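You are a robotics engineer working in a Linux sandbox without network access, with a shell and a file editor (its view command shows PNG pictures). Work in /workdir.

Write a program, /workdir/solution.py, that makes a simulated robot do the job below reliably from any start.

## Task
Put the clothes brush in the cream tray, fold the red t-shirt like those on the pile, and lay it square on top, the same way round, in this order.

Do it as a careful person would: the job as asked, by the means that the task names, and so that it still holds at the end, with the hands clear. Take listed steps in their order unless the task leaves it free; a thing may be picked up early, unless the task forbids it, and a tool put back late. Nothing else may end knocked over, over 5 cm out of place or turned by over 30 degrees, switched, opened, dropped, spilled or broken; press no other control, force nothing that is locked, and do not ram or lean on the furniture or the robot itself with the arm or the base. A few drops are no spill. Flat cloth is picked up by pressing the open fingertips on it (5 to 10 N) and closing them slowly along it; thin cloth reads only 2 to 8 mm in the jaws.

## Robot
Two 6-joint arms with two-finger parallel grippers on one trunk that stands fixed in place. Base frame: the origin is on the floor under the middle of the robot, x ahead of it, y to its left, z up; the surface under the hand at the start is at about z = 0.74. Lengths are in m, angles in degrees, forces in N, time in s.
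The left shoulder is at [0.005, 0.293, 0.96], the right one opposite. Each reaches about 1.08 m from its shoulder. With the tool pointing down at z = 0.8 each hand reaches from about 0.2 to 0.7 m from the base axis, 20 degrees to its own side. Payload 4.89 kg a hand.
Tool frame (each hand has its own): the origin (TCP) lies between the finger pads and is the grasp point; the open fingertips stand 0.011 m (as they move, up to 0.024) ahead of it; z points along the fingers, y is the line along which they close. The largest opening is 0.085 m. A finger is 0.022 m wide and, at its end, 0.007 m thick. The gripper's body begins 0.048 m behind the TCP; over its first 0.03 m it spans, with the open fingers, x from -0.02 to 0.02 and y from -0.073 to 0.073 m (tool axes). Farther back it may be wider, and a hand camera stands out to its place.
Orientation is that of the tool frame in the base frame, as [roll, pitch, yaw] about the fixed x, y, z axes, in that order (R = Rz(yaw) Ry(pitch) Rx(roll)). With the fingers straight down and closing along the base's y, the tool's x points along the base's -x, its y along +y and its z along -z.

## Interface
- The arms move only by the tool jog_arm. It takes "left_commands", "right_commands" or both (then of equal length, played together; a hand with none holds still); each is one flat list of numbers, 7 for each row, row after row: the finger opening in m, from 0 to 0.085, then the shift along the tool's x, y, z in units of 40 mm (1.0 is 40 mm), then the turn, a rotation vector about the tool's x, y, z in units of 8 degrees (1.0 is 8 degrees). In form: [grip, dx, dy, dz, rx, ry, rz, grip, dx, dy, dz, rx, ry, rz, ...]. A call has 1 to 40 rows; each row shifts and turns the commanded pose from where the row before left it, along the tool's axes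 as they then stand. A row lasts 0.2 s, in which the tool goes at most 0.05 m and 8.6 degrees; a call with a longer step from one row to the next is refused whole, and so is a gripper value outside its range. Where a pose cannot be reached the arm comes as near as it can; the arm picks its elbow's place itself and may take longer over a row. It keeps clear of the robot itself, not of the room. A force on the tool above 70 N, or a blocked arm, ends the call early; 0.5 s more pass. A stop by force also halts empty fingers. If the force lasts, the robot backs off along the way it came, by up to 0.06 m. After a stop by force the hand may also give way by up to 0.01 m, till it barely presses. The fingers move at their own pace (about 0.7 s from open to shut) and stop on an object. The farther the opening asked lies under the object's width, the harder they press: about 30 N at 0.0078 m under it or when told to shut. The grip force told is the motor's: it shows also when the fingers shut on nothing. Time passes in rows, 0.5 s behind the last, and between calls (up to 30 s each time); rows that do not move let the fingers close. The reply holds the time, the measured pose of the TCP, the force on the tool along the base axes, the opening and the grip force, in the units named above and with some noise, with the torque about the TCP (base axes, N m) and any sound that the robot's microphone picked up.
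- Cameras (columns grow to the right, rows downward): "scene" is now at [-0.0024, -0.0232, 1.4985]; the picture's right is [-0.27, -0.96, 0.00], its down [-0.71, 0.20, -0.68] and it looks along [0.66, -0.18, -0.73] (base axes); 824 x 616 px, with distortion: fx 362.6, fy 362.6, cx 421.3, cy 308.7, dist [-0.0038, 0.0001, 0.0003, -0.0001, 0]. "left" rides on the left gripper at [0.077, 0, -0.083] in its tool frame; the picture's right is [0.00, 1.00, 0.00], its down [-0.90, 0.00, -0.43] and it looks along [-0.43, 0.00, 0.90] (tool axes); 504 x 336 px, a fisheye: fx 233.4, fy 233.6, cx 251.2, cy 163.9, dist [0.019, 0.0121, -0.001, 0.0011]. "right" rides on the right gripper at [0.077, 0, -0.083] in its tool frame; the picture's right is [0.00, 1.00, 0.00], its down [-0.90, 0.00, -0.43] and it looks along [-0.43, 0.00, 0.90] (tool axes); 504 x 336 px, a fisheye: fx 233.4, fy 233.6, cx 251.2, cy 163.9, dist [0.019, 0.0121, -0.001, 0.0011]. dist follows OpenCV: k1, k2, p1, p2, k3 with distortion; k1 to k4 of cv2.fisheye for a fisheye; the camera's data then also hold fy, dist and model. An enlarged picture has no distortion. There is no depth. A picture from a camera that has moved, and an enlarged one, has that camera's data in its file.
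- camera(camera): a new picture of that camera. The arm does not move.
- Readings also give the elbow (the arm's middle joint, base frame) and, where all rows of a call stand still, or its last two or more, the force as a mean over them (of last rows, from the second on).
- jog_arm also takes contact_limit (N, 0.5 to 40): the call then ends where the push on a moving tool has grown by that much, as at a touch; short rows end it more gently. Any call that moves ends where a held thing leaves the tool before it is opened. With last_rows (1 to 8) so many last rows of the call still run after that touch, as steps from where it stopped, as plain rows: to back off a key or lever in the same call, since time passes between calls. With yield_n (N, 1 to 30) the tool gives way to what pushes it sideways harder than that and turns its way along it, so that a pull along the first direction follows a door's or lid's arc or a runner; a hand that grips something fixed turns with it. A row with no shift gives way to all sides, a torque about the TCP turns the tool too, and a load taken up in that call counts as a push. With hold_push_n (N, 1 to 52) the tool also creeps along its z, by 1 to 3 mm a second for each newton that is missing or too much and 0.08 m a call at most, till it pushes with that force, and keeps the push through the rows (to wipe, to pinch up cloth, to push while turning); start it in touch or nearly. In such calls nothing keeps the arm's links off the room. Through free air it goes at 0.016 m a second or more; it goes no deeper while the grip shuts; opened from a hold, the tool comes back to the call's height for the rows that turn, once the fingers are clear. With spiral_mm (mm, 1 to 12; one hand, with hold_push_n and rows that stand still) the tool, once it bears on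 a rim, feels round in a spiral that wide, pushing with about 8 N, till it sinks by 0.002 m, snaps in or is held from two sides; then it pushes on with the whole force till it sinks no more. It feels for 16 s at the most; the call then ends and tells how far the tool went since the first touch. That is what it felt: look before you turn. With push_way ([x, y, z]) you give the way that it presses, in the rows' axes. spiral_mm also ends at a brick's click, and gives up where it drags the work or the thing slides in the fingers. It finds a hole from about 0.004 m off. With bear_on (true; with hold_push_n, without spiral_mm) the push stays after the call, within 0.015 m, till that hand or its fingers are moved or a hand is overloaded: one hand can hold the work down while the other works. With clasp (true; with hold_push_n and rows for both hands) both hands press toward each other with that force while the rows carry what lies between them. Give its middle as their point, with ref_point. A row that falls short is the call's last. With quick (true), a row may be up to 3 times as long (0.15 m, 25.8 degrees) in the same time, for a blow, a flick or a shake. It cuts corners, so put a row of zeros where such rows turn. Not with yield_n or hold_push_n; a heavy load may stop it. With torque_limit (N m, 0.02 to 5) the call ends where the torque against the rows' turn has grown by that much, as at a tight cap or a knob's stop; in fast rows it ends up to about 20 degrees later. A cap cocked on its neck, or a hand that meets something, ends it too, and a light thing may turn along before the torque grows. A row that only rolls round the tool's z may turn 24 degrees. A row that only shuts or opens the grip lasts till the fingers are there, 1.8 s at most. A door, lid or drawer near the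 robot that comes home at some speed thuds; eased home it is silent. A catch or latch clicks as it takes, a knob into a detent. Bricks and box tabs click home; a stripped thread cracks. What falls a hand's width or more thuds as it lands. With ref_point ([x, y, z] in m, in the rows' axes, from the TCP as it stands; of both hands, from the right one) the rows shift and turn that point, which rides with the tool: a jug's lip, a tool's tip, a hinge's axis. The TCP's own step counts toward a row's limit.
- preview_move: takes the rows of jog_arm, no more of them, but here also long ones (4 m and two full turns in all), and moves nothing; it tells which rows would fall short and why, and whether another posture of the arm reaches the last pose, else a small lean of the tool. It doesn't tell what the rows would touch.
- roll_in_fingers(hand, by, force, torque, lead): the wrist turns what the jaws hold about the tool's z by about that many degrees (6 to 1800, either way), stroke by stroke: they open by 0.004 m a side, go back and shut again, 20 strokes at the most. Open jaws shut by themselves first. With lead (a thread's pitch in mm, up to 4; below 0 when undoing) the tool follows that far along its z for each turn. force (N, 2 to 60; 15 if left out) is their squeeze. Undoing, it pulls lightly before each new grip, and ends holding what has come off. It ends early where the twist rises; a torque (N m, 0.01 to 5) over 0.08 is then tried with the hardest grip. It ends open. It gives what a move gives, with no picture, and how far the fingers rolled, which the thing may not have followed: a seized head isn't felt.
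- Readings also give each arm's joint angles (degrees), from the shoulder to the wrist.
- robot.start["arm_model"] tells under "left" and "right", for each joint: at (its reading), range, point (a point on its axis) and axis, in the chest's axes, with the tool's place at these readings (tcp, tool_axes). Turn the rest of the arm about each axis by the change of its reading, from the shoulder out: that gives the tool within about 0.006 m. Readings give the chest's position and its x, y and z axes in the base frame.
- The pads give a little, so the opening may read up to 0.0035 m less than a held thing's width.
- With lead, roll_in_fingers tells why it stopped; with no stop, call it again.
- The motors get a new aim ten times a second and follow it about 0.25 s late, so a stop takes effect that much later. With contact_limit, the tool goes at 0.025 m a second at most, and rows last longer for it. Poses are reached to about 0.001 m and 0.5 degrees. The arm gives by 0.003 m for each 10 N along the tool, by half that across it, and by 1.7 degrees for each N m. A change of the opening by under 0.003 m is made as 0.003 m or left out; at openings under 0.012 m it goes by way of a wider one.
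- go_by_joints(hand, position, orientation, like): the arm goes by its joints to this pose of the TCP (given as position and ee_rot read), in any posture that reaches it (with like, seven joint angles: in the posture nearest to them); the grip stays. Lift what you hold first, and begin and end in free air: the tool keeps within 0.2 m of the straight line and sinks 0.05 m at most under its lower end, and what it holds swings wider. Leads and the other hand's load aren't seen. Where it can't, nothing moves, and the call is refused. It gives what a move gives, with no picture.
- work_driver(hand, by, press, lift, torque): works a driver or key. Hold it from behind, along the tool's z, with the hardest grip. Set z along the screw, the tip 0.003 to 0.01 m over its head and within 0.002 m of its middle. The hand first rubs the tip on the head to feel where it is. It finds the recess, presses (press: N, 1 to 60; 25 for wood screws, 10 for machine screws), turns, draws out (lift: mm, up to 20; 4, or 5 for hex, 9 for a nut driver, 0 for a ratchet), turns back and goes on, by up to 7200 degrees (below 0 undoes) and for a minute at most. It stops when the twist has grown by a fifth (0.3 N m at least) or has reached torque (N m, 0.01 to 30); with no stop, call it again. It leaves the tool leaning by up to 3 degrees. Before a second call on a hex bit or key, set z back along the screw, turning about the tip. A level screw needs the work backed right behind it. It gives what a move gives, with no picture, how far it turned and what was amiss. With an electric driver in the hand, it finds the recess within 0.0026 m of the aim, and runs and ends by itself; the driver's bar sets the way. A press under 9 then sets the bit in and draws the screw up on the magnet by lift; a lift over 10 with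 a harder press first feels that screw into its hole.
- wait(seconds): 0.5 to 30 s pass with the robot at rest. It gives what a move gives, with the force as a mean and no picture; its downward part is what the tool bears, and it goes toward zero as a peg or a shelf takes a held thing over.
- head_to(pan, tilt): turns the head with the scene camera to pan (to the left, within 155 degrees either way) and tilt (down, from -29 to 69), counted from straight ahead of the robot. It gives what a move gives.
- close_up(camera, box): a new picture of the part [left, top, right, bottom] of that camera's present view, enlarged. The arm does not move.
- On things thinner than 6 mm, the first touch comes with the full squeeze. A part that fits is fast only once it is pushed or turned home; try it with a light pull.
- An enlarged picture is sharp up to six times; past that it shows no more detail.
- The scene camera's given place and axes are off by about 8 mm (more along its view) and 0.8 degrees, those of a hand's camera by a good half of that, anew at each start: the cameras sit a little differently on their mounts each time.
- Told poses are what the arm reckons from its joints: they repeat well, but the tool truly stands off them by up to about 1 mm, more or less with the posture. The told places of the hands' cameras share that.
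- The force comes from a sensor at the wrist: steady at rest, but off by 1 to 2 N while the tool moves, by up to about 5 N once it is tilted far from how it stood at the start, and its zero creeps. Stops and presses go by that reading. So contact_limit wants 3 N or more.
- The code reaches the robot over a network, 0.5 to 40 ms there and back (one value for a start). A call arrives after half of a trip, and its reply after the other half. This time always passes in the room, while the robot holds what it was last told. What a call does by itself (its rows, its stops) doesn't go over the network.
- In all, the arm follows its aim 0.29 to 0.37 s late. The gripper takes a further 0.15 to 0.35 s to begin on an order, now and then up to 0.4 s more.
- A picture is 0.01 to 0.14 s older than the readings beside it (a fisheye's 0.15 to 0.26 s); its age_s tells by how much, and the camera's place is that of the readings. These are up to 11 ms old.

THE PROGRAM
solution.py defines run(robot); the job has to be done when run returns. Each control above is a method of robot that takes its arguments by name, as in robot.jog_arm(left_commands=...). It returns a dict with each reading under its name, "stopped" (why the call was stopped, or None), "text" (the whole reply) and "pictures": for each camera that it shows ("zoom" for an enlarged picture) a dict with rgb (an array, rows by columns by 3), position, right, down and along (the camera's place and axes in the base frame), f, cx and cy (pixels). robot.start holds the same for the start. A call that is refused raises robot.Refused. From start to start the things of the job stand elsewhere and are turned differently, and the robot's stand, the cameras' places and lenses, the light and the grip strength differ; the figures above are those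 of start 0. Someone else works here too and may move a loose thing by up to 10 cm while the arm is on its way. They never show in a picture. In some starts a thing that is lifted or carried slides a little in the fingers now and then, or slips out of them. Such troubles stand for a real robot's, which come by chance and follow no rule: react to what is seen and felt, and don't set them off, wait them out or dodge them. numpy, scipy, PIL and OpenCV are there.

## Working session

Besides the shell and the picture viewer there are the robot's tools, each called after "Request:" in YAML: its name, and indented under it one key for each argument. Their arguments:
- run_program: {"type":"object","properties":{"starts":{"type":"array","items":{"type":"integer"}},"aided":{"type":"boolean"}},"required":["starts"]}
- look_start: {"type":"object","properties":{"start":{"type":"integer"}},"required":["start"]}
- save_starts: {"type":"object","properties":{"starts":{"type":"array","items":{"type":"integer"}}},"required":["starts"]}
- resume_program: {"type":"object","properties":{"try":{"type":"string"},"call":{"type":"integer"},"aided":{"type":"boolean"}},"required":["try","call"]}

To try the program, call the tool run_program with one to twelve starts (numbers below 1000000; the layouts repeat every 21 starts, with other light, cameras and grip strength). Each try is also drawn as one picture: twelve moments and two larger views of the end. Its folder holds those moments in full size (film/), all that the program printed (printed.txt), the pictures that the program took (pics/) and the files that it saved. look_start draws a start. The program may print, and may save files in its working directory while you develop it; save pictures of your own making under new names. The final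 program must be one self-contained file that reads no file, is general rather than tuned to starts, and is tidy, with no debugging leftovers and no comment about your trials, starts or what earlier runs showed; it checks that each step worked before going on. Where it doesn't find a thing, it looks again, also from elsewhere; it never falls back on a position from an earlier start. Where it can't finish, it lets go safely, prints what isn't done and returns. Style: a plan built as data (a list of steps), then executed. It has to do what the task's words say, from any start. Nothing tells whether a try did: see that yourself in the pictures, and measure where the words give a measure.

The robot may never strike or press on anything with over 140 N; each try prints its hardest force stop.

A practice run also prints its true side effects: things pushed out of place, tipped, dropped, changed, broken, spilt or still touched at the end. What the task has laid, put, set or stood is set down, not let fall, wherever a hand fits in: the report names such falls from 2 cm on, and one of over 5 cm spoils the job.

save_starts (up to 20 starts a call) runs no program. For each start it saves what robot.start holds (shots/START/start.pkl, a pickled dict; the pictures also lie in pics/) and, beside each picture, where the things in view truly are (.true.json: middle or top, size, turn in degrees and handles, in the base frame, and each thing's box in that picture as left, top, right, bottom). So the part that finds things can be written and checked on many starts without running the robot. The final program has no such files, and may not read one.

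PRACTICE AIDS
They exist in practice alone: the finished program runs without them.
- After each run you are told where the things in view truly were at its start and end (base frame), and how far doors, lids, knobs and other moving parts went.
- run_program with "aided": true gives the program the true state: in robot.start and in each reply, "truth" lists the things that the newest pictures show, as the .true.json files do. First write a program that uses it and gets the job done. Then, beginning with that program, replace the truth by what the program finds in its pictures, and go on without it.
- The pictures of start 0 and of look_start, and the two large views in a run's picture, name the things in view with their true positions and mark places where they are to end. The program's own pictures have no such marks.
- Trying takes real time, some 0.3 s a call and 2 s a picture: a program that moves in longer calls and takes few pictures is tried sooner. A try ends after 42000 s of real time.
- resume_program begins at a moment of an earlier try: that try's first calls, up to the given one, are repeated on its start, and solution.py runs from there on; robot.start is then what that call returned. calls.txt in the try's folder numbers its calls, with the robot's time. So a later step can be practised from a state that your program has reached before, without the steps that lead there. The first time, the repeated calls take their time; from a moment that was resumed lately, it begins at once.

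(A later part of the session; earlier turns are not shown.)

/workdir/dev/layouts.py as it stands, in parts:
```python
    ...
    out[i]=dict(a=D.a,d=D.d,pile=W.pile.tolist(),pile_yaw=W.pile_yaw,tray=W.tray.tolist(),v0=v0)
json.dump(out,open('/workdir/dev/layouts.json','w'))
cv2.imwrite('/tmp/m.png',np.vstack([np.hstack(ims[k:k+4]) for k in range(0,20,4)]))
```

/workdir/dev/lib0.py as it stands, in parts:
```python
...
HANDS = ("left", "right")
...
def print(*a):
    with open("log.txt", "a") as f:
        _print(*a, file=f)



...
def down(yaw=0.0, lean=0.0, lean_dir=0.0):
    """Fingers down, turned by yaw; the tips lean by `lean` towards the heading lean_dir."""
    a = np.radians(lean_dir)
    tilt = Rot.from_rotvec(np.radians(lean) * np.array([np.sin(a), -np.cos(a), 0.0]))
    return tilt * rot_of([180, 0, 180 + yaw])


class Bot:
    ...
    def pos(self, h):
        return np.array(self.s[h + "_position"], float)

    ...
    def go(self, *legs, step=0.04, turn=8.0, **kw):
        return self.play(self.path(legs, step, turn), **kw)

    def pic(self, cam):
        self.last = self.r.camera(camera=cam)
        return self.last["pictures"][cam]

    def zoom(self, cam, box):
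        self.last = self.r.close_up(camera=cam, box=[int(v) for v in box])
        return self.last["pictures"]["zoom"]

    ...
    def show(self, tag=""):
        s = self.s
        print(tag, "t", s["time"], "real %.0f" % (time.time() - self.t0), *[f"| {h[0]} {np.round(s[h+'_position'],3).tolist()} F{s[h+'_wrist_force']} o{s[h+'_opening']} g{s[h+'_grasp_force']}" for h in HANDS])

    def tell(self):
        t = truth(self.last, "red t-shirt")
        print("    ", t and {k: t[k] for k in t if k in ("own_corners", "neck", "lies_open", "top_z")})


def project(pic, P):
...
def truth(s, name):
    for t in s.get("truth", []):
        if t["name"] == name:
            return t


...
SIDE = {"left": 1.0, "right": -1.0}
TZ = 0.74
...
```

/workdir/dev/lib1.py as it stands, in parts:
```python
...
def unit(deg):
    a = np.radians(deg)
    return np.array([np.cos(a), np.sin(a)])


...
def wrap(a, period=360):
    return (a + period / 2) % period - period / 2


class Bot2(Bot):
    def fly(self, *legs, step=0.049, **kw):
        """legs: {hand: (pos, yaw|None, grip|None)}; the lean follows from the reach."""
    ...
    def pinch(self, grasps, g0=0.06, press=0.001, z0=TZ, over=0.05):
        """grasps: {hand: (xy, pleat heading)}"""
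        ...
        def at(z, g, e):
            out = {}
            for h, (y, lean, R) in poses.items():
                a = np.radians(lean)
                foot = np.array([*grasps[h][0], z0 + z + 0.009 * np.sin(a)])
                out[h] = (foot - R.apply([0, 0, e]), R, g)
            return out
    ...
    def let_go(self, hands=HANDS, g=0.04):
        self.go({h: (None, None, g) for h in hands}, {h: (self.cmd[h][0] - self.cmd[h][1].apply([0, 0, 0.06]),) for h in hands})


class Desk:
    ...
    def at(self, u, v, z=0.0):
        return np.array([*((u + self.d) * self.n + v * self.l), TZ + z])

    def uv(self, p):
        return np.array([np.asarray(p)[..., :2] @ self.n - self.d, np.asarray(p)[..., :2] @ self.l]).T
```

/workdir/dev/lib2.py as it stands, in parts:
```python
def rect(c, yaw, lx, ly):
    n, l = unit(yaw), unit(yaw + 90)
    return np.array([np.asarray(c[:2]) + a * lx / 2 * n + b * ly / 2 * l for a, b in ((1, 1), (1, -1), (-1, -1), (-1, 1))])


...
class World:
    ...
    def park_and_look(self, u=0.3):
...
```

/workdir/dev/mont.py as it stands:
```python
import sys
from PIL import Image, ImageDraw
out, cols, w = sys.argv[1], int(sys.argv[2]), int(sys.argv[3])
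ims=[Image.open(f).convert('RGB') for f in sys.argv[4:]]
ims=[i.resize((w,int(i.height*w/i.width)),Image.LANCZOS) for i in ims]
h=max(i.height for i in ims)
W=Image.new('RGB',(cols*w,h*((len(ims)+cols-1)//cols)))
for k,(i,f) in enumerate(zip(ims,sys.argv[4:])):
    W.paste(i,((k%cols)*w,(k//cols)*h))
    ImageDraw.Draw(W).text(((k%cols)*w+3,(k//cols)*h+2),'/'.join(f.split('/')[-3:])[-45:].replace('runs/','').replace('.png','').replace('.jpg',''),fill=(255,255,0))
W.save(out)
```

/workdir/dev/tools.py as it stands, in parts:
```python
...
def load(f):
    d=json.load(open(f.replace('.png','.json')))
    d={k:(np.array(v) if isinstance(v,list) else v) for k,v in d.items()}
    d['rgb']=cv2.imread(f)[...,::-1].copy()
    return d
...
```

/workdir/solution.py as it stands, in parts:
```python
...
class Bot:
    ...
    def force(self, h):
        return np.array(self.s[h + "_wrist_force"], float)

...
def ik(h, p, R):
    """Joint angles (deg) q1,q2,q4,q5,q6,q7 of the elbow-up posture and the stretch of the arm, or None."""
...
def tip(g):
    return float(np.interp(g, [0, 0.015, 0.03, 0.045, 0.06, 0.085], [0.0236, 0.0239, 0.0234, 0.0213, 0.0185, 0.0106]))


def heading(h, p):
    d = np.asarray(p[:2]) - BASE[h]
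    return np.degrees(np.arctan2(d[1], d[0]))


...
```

View /tmp/m.png

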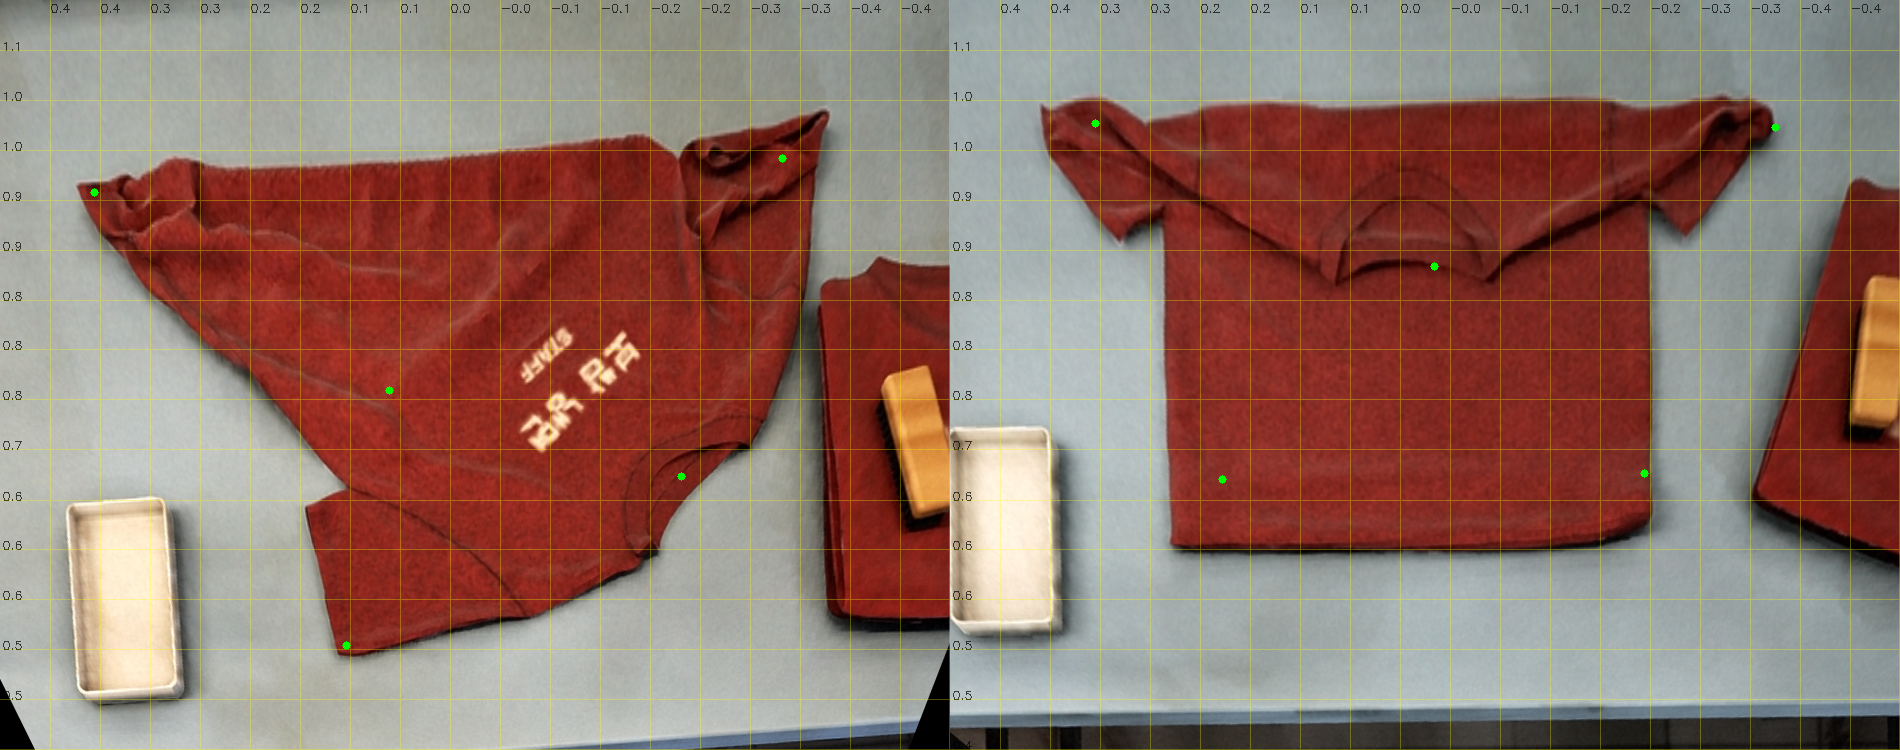

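```bash
cd /workdir
cat > dev/lib3.py <<'EOF'


LAYOUTS = %s


class World2(World):
    def __init__(self, b):
        self.b = b
        b.pic("scene")
        br = truth(b.last, "folded red t-shirt")["centre"]
        k = min(LAYOUTS, key=lambda k: np.linalg.norm(np.array(LAYOUTS[k]["pile"]) - br[:2]) + 0.3 * abs(wrap(LAYOUTS[k]["pile_yaw"] - truth(b.last, "folded red t-shirt")["yaw"] - 90)) / 57)
        L = LAYOUTS[k]
        self.k = int(k)
        print("layout", k)
        self.T = Desk(L["a"], L["d"])
        self.tray = np.array(L["tray"])
        self.pile, self.pile_yaw, self.v0 = np.array(L["pile"]), L["pile_yaw"], L["v0"]
        self.pile_poly = rect(self.pile, self.pile_yaw, 0.372, 0.286)
        self.v_right = self.T.uv(self.pile_poly)[:, 1].max()
        self.v_left = self.v0 - 0.11
        self.vc = (self.v_left + self.v_right) / 2

    def slide_tray(self, dv):
        b, T = self.b, self.T
        t = truth(b.last, "cream tray")
        a = t["yaw"] + 90
        p = np.array([*(np.array(t["centre"][:2]) + 0.048 * unit(a + 90)), TZ + 0.031])
        R = down(a)
        b.fly({"left": (p + [0, 0, 0.08], a, 0.03)})
        b.go({"left": (p + [0, 0, 0.08], R)}, {"left": (p,), "step": 0.03}, {"left": (None, None, 0.0)})
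        b.show("tray gripped")
        q = p + [*(dv * T.l), 0]
        b.go({"left": (q,), "step": 0.035}, {"left": (None, None, 0.03)}, {"left": (q + [0, 0, 0.1],)})
        b.show("tray moved")

    def own(self):
        self.b.pic("scene")
        self.b.tell()
        return np.array(truth(self.b.last, "red t-shirt")["own_corners"])

    def look(self, u=0.33, wide=230):
        p = self.b.last["pictures"].get("scene") or self.b.pic("scene")
        c = project(p, self.T.at(u, self.vc))
        return self.b.zoom("scene", [c[0] - wide, c[1] - 0.7 * wide, c[0] + wide, c[1] + 0.8 * wide])


def place(src, dst):
    """Rigid 2-D map taking the points src onto dst."""
    src, dst = np.asarray(src, float), np.asarray(dst, float)
    a, c = src - src.mean(0), dst - dst.mean(0)
    t = np.arctan2((a[:, 0] * c[:, 1] - a[:, 1] * c[:, 0]).sum(), (a * c).sum())
    M = np.array([[np.cos(t), -np.sin(t)], [np.sin(t), np.cos(t)]])
    return lambda p: (np.asarray(p, float) - src.mean(0)) @ M.T + dst.mean(0)


def deg(d):
    return float(np.degrees(np.arctan2(d[1], d[0])))
EOF
python3 - <<'EOF'
import json
s=open('/workdir/dev/lib3.py').read()
L=json.load(open('/workdir/dev/layouts.json'))
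r=lambda v:[round(x,4) for x in v] if isinstance(v,list) else round(v,4)
L={k:{a:r(b) for a,b in v.items()} for k,v in L.items()}
open('/workdir/dev/lib3.py','w').write(s.replace('%s',repr(L),1))
EOF
cat > dev/mk.sh <<'EOF'
#!/bin/bash
cd /workdir; cat dev/lib0.py dev/lib1.py dev/lib2.py dev/lib3.py "$@" > solution.py
EOF
cat > dev/e8.py <<'EOF'


def run(robot):
    b = Bot2(robot)
    W = World2(b)
    T = W.T
    C = W.own()
    W.slide_tray(0.17)
    hem, sl = C[1, :2], C[2, :2]
    mid = np.array(truth(b.last, "red t-shirt")["centre"][:2])
    neck = np.array(truth(b.last, "red t-shirt")["neck"][:2])
    F = place([[-0.36, 0.545], [0, 0.675]], [sl, neck])
    gS = np.array([0.345, 0.535]) if W.k == 8 else np.array([0.215, 0.622])
    gH = np.array([0.215, 0.03])
    pS = F(gS * [-1, 1])
    dH = (mid - hem) / np.linalg.norm(mid - hem)
    b.pinch({"left": (hem + 0.015 * dH, deg(dH)), "right": (pS, deg(F([0, 0.5]) - F([-0.3, 0.6])))}, g0=0.04, over=0.04)
    uA = 0.62
    vH = W.v_right + 0.72
    uc = uA - 0.143

    def pose(x0, lead, z=None):
        """hands with the material line x = x0 on the table; lead = extra forward offset"""
        return {h: (T.at(uc + min(x0, g[0]) + lead, vH - g[1], 0.02 + max(g[0] - x0, 0)), T.a + SIDE[h] * 15) for h, g in (("left", gH), ("right", gS))}

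    def hang(u, low):
        return {h: (T.at(u, vH - g[1], low + 0.366 + g[0]), T.a + SIDE[h] * 15) for h, g in (("left", gH), ("right", gS))}

    b.fly({h: (b.cmd[h][0] + [0, 0, 0.3],) for h in HANDS})
    u0 = max(0.42 - T.d, 0.0)
    b.fly(hang(u0 + 0.15, 0.06), hang(u0, 0.05))
    W.own()
    b.fly(pose(-0.25, 0.11), pose(-0.1, 0.11), pose(0.03, 0.06), pose(0.143, 0.01), step=0.04)
    C = W.own()
    W.look()
    G = place([[-0.21, 0], [-0.36, 0.545]], C[[0, 3], :2])
    print("hands in shirt frame", [place(C[[0, 3], :2], [[-0.21, 0], [-0.36, 0.545]])(b.pos(h)[:2]) for h in HANDS])
    legs = []
    for a in (90, 120, 150, 175):
        c, s = np.cos(np.radians(a)), np.sin(np.radians(a))
        legs.append({h: ([*G([0.143 + (g[0] - 0.15) * c, g[1]]), TZ + 0.035 + 0.75 * (g[0] - 0.15) * s],) for h, g in (("left", gH), ("right", gS))})
    b.fly(*legs, step=0.035)
    W.own()
    W.look()
    b.let_go()
    W.park_and_look()
EOF
dev/mk.sh dev/e8.py && python3 -c "import ast;ast.parse(open('solution.py').read())" && tail -3 runs/010_start8/calls.txt | cut -c1-200
```

```text
31 66.9 s jog_arm
32 66.9 s camera
33 67.0 s close_up
```

Request:
resume_program:
  try: "010_start8"
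  call: 33
  aided: true

```text
start 8: the program ran to its end; ended at 111 s after 22 calls; force stops 0; side effects: staff tray was pushed out of place; picture: runs/011_start8/film.png
truly, at the start (base frame, m): clothes brush middle [0.658, -0.372, 0.794], turned -76.0 degrees; staff tray top [0.553, 0.391, 0.744], turned -86.0 degrees; red t-shirt middle [0.704, 0.03, 0.781], its own corners (two of the hem, then the upper outer ends) [[0.578, 0.097, 0.742], [0.707, 0.048, 0.741], [0.606, -0.031, 0.743], [0.649, 0.12, 0.741]], the middle of its top edge [0.841, -0.003, 0.749], 13% lying open; folded red t-shirt middle [0.702, -0.436, 0.769], turned -87.0 degrees; folded red t-shirt middle [0.72, -0.444, 0.749], turned -89.0 degrees; cream tray middle [0.553, 0.391, 0.751], turned -86.0 degrees
truly, at the end (base frame, m): clothes brush middle [0.658, -0.372, 0.794], turned -76.0 degrees; staff tray top [0.539, 0.559, 0.744], turned -86.0 degrees; red t-shirt middle [0.567, 0.439, 0.76], its own corners (two of the hem, then the upper outer ends) [[0.601, 0.479, 0.742], [0.314, 0.526, 0.606], [0.502, 0.393, 0.741], [0.757, 0.331, 0.756]], the middle of its top edge [0.581, 0.294, 0.757], 24% lying open; cream tray middle [0.539, 0.559, 0.751], turned -86.0 degrees; folded red t-shirt middle [0.702, -0.436, 0.769], turned -87.0 degrees; folded red t-shirt middle [0.72, -0.444, 0.749], turned -89.0 degrees
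```

```bash
cd /workdir && cut -c1-250 runs/011_start8/log.txt; ls runs/011_start8/pics | grep png
```

```text
layout 8
     {'top_z': 0.773, 'own_corners': [[0.759, 0.111, 0.751], [0.957, 0.405, 0.757], [0.504, 0.154, 0.741], [0.991, -0.283, 0.758]], 'lies_open': 0.68, 'neck': [0.673, -0.182, 0.742]}
tray gripped t 71.4 real 4 | l [0.55, 0.439, 0.771] F[-0.2, -0.7, 0.4] o0.0029 g22.6 | r [0.48, -0.528, 1.1] F[0.1, 0.0, -0.1] o0.06 g0.0
tray moved t 74.3 real 7 | l [0.536, 0.608, 0.872] F[0.5, 0.1, -0.1] o0.03 g0.1 | r [0.48, -0.528, 1.1] F[0.6, 0.5, 0.2] o0.06 g0.2
   closing took 6.6 {'left': (0.0041, 8.2), 'right': (0.0007, 27.4)}
pinch {'left': (71, 0, 5.4, 0.2, 0.0041, 8.3), 'right': (78, 0, 9.5, 1.6, 0.0007, 26.6)} t 88.2
STOPPED stopped in row 13 (right hand): the held thing left the tool; the comm 
     {'top_z': 1.302, 'own_corners': [[0.597, 0.451, 0.918], [0.652, 0.398, 1.302], [0.58, 0.463, 0.742], [0.754, 0.313, 0.758]], 'lies_open': 0.15, 'neck': [0.579, 0.302, 0.756]}
     {'top_z': 0.83, 'own_corners': [[0.695, 0.451, 0.779], [1.018, 0.433, 0.828], [0.52, 0.422, 0.741], [0.753, 0.313, 0.755]], 'lies_open': 0.21, 'neck': [0.579, 0.302, 0.757]}
hands in shirt frame [array([-0.564,  0.264]), array([-0.54 ,  0.768])]
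     {'top_z': 0.831, 'own_corners': [[0.601, 0.479, 0.742], [0.344, 0.576, 0.766], [0.502, 0.393, 0.741], [0.757, 0.331, 0.756]], 'lies_open': 0.25, 'neck': [0.581, 0.294, 0.757]}
     {'top_z': 0.831, 'own_corners': [[0.601, 0.479, 0.742], [0.314, 0.526, 0.606], [0.502, 0.393, 0.741], [0.757, 0.331, 0.756]], 'lies_open': 0.24, 'neck': [0.581, 0.294, 0.757]}
parked t 110.9 real 324 | l [0.448, 0.607, 1.05] F[0.4, 0.0, -0.2] o0.0605 g0.1 | r [0.48, -0.451, 1.1] F[0.1, 0.3, -0.1] o0.06 g0.1
044_zoom.png
045_scene.png
046_scene.png
060_scene.png
062_scene.png
063_zoom.png
066_scene.png
067_zoom.png
071_scene.png
072_zoom.png
```

View /workdir/runs/011_start8/film.png

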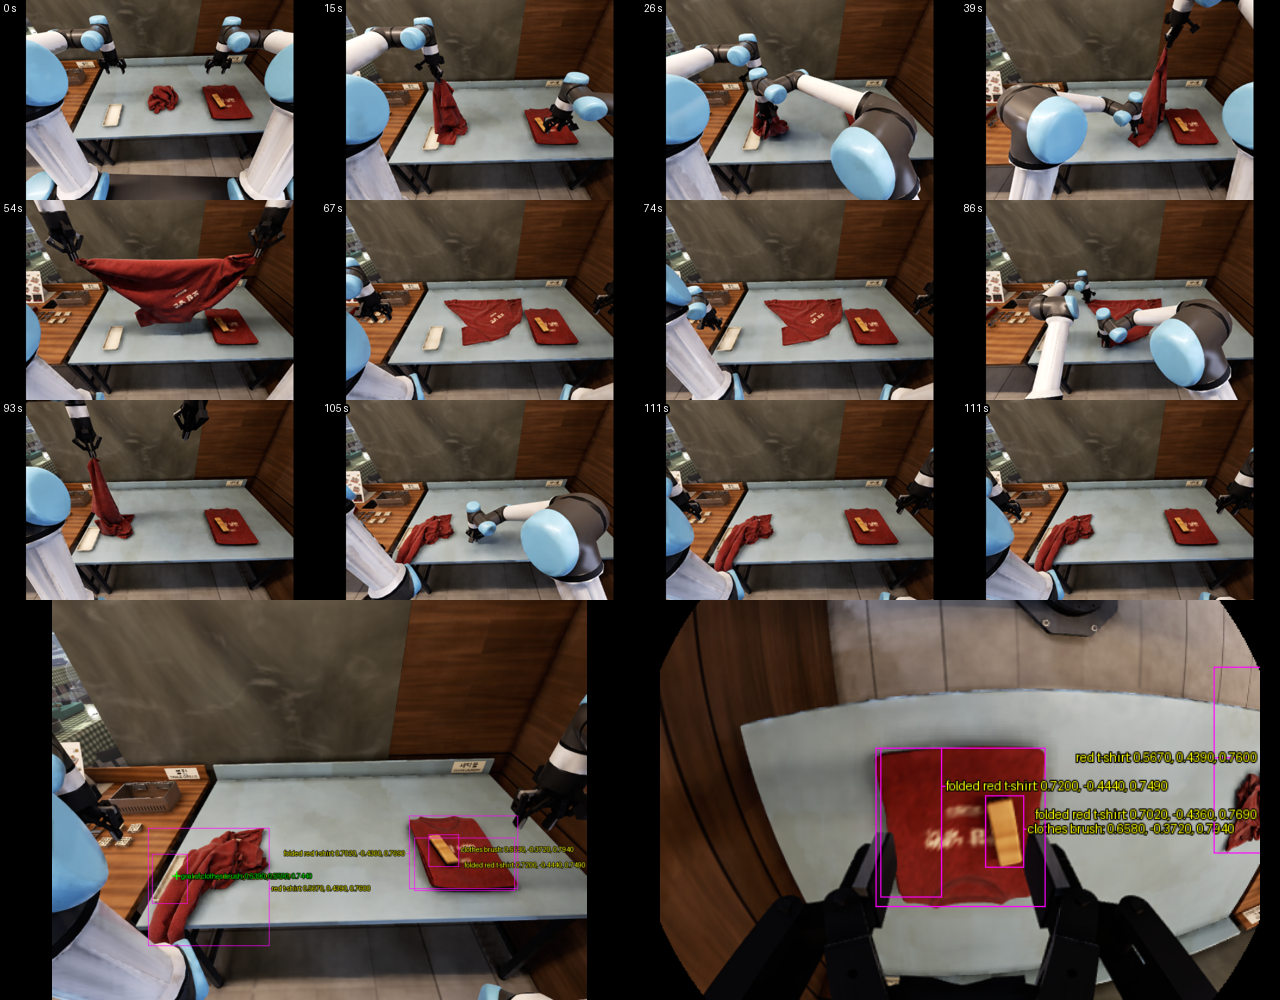

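```bash
cd /workdir
cat >> dev/lib3.py <<'EOF'


def pinch_pose(h, xy, yaw, z=TZ + 0.02, over=0.04, spread=90):
    p = np.array([xy[0], xy[1], z])
    best = None
    for dev in np.arange(-spread, spread + 1, 10):
        y = heading(h, p) + wrap(yaw + dev - heading(h, p), 180)
        for lean in range(0, 41, 5):
            R = down(y, lean, y)
            k = ik(h, p + [0, 0, over], R)
            if k and k[1] < 0.805:
                c = abs(dev) + 1.5 * lean
                if best is None or c < best[0]:
                    best = (c, y, lean, R)
                break
    return best[1:]


def tool_at(xy, R, z, g, along=0.0):
    """Pose at which the fingertips, open by g, stand at height z over the table at xy."""
    a = R.apply([0, 0, 1.0])
    x = R.apply([1.0, 0, 0]) * [1, 1, 0]
    foot = np.array([xy[0], xy[1], TZ + z + 0.009 * np.hypot(a[0], a[1])]) + along * x / np.linalg.norm(x)
    return (foot - a * tip(g), R, g)


def pinch2(b, grasps, g0=0.05, rows=5, force=7.0, z0=0.0, over=0.04):
    poses = {h: pinch_pose(h, *grasps[h]) for h in grasps}
    z = {h: z0 for h in grasps}
    at = lambda dz, g, s=0.0: {h: tool_at(grasps[h][0], poses[h][2], z[h] + dz, g, s) for h in grasps}
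    b.fly({h: (at(z0 + over + 0.03, g0)[h][0], poses[h][0], g0) for h in poses})
    b.go(at(over, g0), dict(at(0.01, g0), step=0.03), at(0.003, g0), at(0.0, g0), step=0.049, turn=8.5)
    log = []
    for _ in range(4):
        f = {h: b.force(h)[2] for h in grasps}
        log.append([round(v, 1) for v in f.values()])
        if all(abs(v - force) < 0.35 * force for v in f.values()):
            break
        for h in grasps:
            z[h] -= np.clip((force - f[h]) * 0.0003, -0.003, 0.003)
        b.go(at(0, g0))
    t0 = b.s["time"]
    legs = [at(0.0003 * k / rows, g0 * (1 - k / rows), 0.0012 * (k % 2)) for k in range(1, rows + 1)]
    legs += [at(0.0005, 0, 0.0012 * (k % 2)) for k in range(rows + 1, rows + 4)]
    b.go(*legs)
    print("pinch2", {h: (round(poses[h][0]), poses[h][1], "z %.4f" % z[h], b.force(h)[2], b.s[h + "_opening"], b.s[h + "_grasp_force"]) for h in poses}, log, "closing %.1f" % (b.s["time"] - t0))
    return {h: (grasps[h][0], poses[h][2], z[h]) for h in grasps}


def unpinch(b, spots, g1=0.05, rows=4, dz=0.0):
    """spots: {hand: (xy, rot, z)}"""
    at = lambda e, g, s=0.0: {h: tool_at(xy, R, z + e, g, s) for h, (xy, R, z) in spots.items()}
    b.go(dict(at(dz + 0.012, 0), step=0.03), at(dz + 0.004, 0), at(dz, 0))
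    f = [b.force(h)[2] for h in spots]
    legs = [at(dz, g1 * k / rows, 0.0012 * (k % 2)) for k in range(1, rows + 1)]
    legs += [at(dz, g1, 0.0012 * (k % 2)) for k in range(rows + 1, rows + 3)]
    b.go(*legs, at(0.01, g1), at(0.05, g1), at(0.09, g1))
    print("unpinch", f, b.s["time"])
EOF
cat > dev/e9.py <<'EOF'


def run(robot):
    b = Bot2(robot)
    W = World2(b)
    T = W.T
    tipS = np.array([0.498, 0.158])
    side = np.array([0.81, 0.285])
    sh = np.array([0.572, -0.10])
    rounds = [
        (dict(left=(side + 0.02 * unit(-48), -48), right=(sh + 0.02 * unit(23), 23)), 0.045, 4),
        (dict(left=(tipS + 0.035 * unit(-32), -32), right=([0.94, -0.1], 0)), 0.045, 4),
        (dict(left=(side + 0.06 * unit(41) + 0.015 * unit(-48), 41), right=(sh + 0.07 * unit(-67) + 0.04 * unit(23), -67)), 0.03, 3),
        (dict(left=(tipS + 0.08 * unit(-78) + 0.018 * unit(12), 12), right=([0.93, -0.2], 0)), 0.03, 3),
    ]
    for gr, g0, rows in rounds:
        sp = pinch2(b, gr, g0=g0, rows=rows)
        b.go({h: tool_at(xy, R, z + 0.1, 0) for h, (xy, R, z) in sp.items()}, step=0.035)
        b.show("lifted")
        b.pic("scene"); b.tell()
        W.look(u=0.35, wide=170)
        unpinch(b, sp, g1=g0 + 0.005, dz=0.001)
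        for h in HANDS:
            b.pic(h)
    W.park_and_look()
EOF
dev/mk.sh dev/e9.py && python3 -c "import ast;ast.parse(open('solution.py').read())"
```

```text
(no output)
```

Request:
resume_program:
  try: "010_start8"
  call: 33
  aided: true

```text
start 8: the program ran to its end; ended at 124 s after 47 calls; force stops 0; side effects: none; picture: runs/012_start8/film.png
truly, at the start (base frame, m): clothes brush middle [0.658, -0.372, 0.794], turned -76.0 degrees; staff tray top [0.553, 0.391, 0.744], turned -86.0 degrees; red t-shirt middle [0.704, 0.03, 0.781], its own corners (two of the hem, then the upper outer ends) [[0.578, 0.097, 0.742], [0.707, 0.048, 0.741], [0.606, -0.031, 0.743], [0.649, 0.12, 0.741]], the middle of its top edge [0.841, -0.003, 0.749], 13% lying open; folded red t-shirt middle [0.702, -0.436, 0.769], turned -87.0 degrees; folded red t-shirt middle [0.72, -0.444, 0.749], turned -89.0 degrees; cream tray middle [0.553, 0.391, 0.751], turned -86.0 degrees
truly, at the end (base frame, m): clothes brush middle [0.658, -0.372, 0.794], turned -76.0 degrees; staff tray top [0.553, 0.391, 0.744], turned -86.0 degrees; red t-shirt middle [0.827, 0.028, 0.748], its own corners (two of the hem, then the upper outer ends) [[0.759, 0.093, 0.754], [0.924, 0.362, 0.745], [0.564, 0.119, 0.747], [0.972, -0.206, 0.761]], the middle of its top edge [0.649, -0.153, 0.742], 58% lying open; cream tray middle [0.553, 0.391, 0.751], turned -86.0 degrees; folded red t-shirt middle [0.702, -0.436, 0.769], turned -87.0 degrees; folded red t-shirt middle [0.72, -0.444, 0.749], turned -89.0 degrees
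```

```bash
cd /workdir; cut -c1-250 runs/012_start8/log.txt; P=runs/012_start8/pics; python3 dev/mont.py /tmp/m.png 3 600 $(ls $P/*zoom.png $P/*left.png $P/*right.png | sort | tail -13)
```

```text
layout 8
pinch2 {'left': (-48, 0, 'z 0.0000', 5.1, 0.0036, 26.6), 'right': (23, 0, 'z 0.0000', 8.6, 0.0036, 8.7)} [[6.4, 9.2]] closing 2.0
lifted t 75.5 real 95 | l [0.824, 0.27, 0.863] F[-0.2, -1.4, -0.5] o0.0036 g26.9 | r [0.592, -0.093, 0.862] F[0.3, 0.8, -0.6] o0.0036 g7.7
     {'top_z': 0.857, 'own_corners': [[0.752, 0.111, 0.753], [0.89, 0.384, 0.751], [0.564, 0.119, 0.747], [0.954, -0.281, 0.758]], 'lies_open': 0.58, 'neck': [0.643, -0.15, 0.771]}
unpinch [9.5, 11.5] 80.3
pinch2 {'left': (-32, 0, 'z -0.0013', 6.2, 0.0, 21.4), 'right': (0, 10, 'z -0.0002', 6.4, 0.0048, 6.0)} [[2.7, 6.3], [5.5, 6.8]] closing 2.1
lifted t 88.4 real 231 | l [0.527, 0.141, 0.861] F[0.3, 0.0, -0.3] o0.0 g22.1 | r [0.936, -0.1, 0.864] F[0.2, 0.5, -0.9] o0.0048 g5.0
     {'top_z': 0.859, 'own_corners': [[0.759, 0.093, 0.754], [0.931, 0.362, 0.749], [0.564, 0.119, 0.747], [0.979, -0.202, 0.758]], 'lies_open': 0.55, 'neck': [0.656, -0.148, 0.742]}
unpinch [4.1, 8.9] 92.6
pinch2 {'left': (41, 0, 'z -0.0009', 5.3, 0.0041, 26.9), 'right': (113, 0, 'z 0.0001', 4.7, 0.0, 21.9)} [[4.1, 7.2], [5.4, 6.8]] closing 1.9
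lifted t 102.0 real 348 | l [0.866, 0.314, 0.863] F[0.3, -1.1, -0.3] o0.0041 g27.0 | r [0.636, -0.149, 0.863] F[-0.3, 0.6, -0.4] o0.0 g22.0
     {'top_z': 0.854, 'own_corners': [[0.759, 0.093, 0.754], [0.903, 0.365, 0.804], [0.564, 0.119, 0.747], [0.97, -0.226, 0.758]], 'lies_open': 0.56, 'neck': [0.641, -0.154, 0.742]}
unpinch [6.9, 5.4] 106.2
pinch2 {'left': (12, 0, 'z -0.0016', 6.6, 0.0, 20.3), 'right': (0, 0, 'z 0.0003', 7.0, 0.0031, 8.4)} [[1.5, 8.1], [4.9, 7.9]] closing 1.8
lifted t 115.4 real 462 | l [0.532, 0.084, 0.861] F[1.0, -0.8, -0.4] o0.0 g20.9 | r [0.93, -0.2, 0.864] F[0.0, 0.4, 0.1] o0.0029 g8.2
     {'top_z': 0.858, 'own_corners': [[0.759, 0.093, 0.754], [0.924, 0.362, 0.745], [0.564, 0.119, 0.747], [0.968, -0.2, 0.824]], 'lies_open': 0.57, 'neck': [0.649, -0.153, 0.742]}
unpinch [4.0, 8.4] 119.5
     {'top_z': 0.78, 'own_corners': [[0.759, 0.093, 0.754], [0.924, 0.362, 0.745], [0.564, 0.119, 0.747], [0.972, -0.206, 0.761]], 'lies_open': 0.58, 'neck': [0.649, -0.153, 0.742]}
parked t 123.9 real 513 | l [0.45, 0.608, 1.05] F[0.7, -0.1, -0.3] o0.06 g0.0 | r [0.48, -0.45, 1.1] F[0.6, 0.4, 0.0] o0.06 g0.2
```

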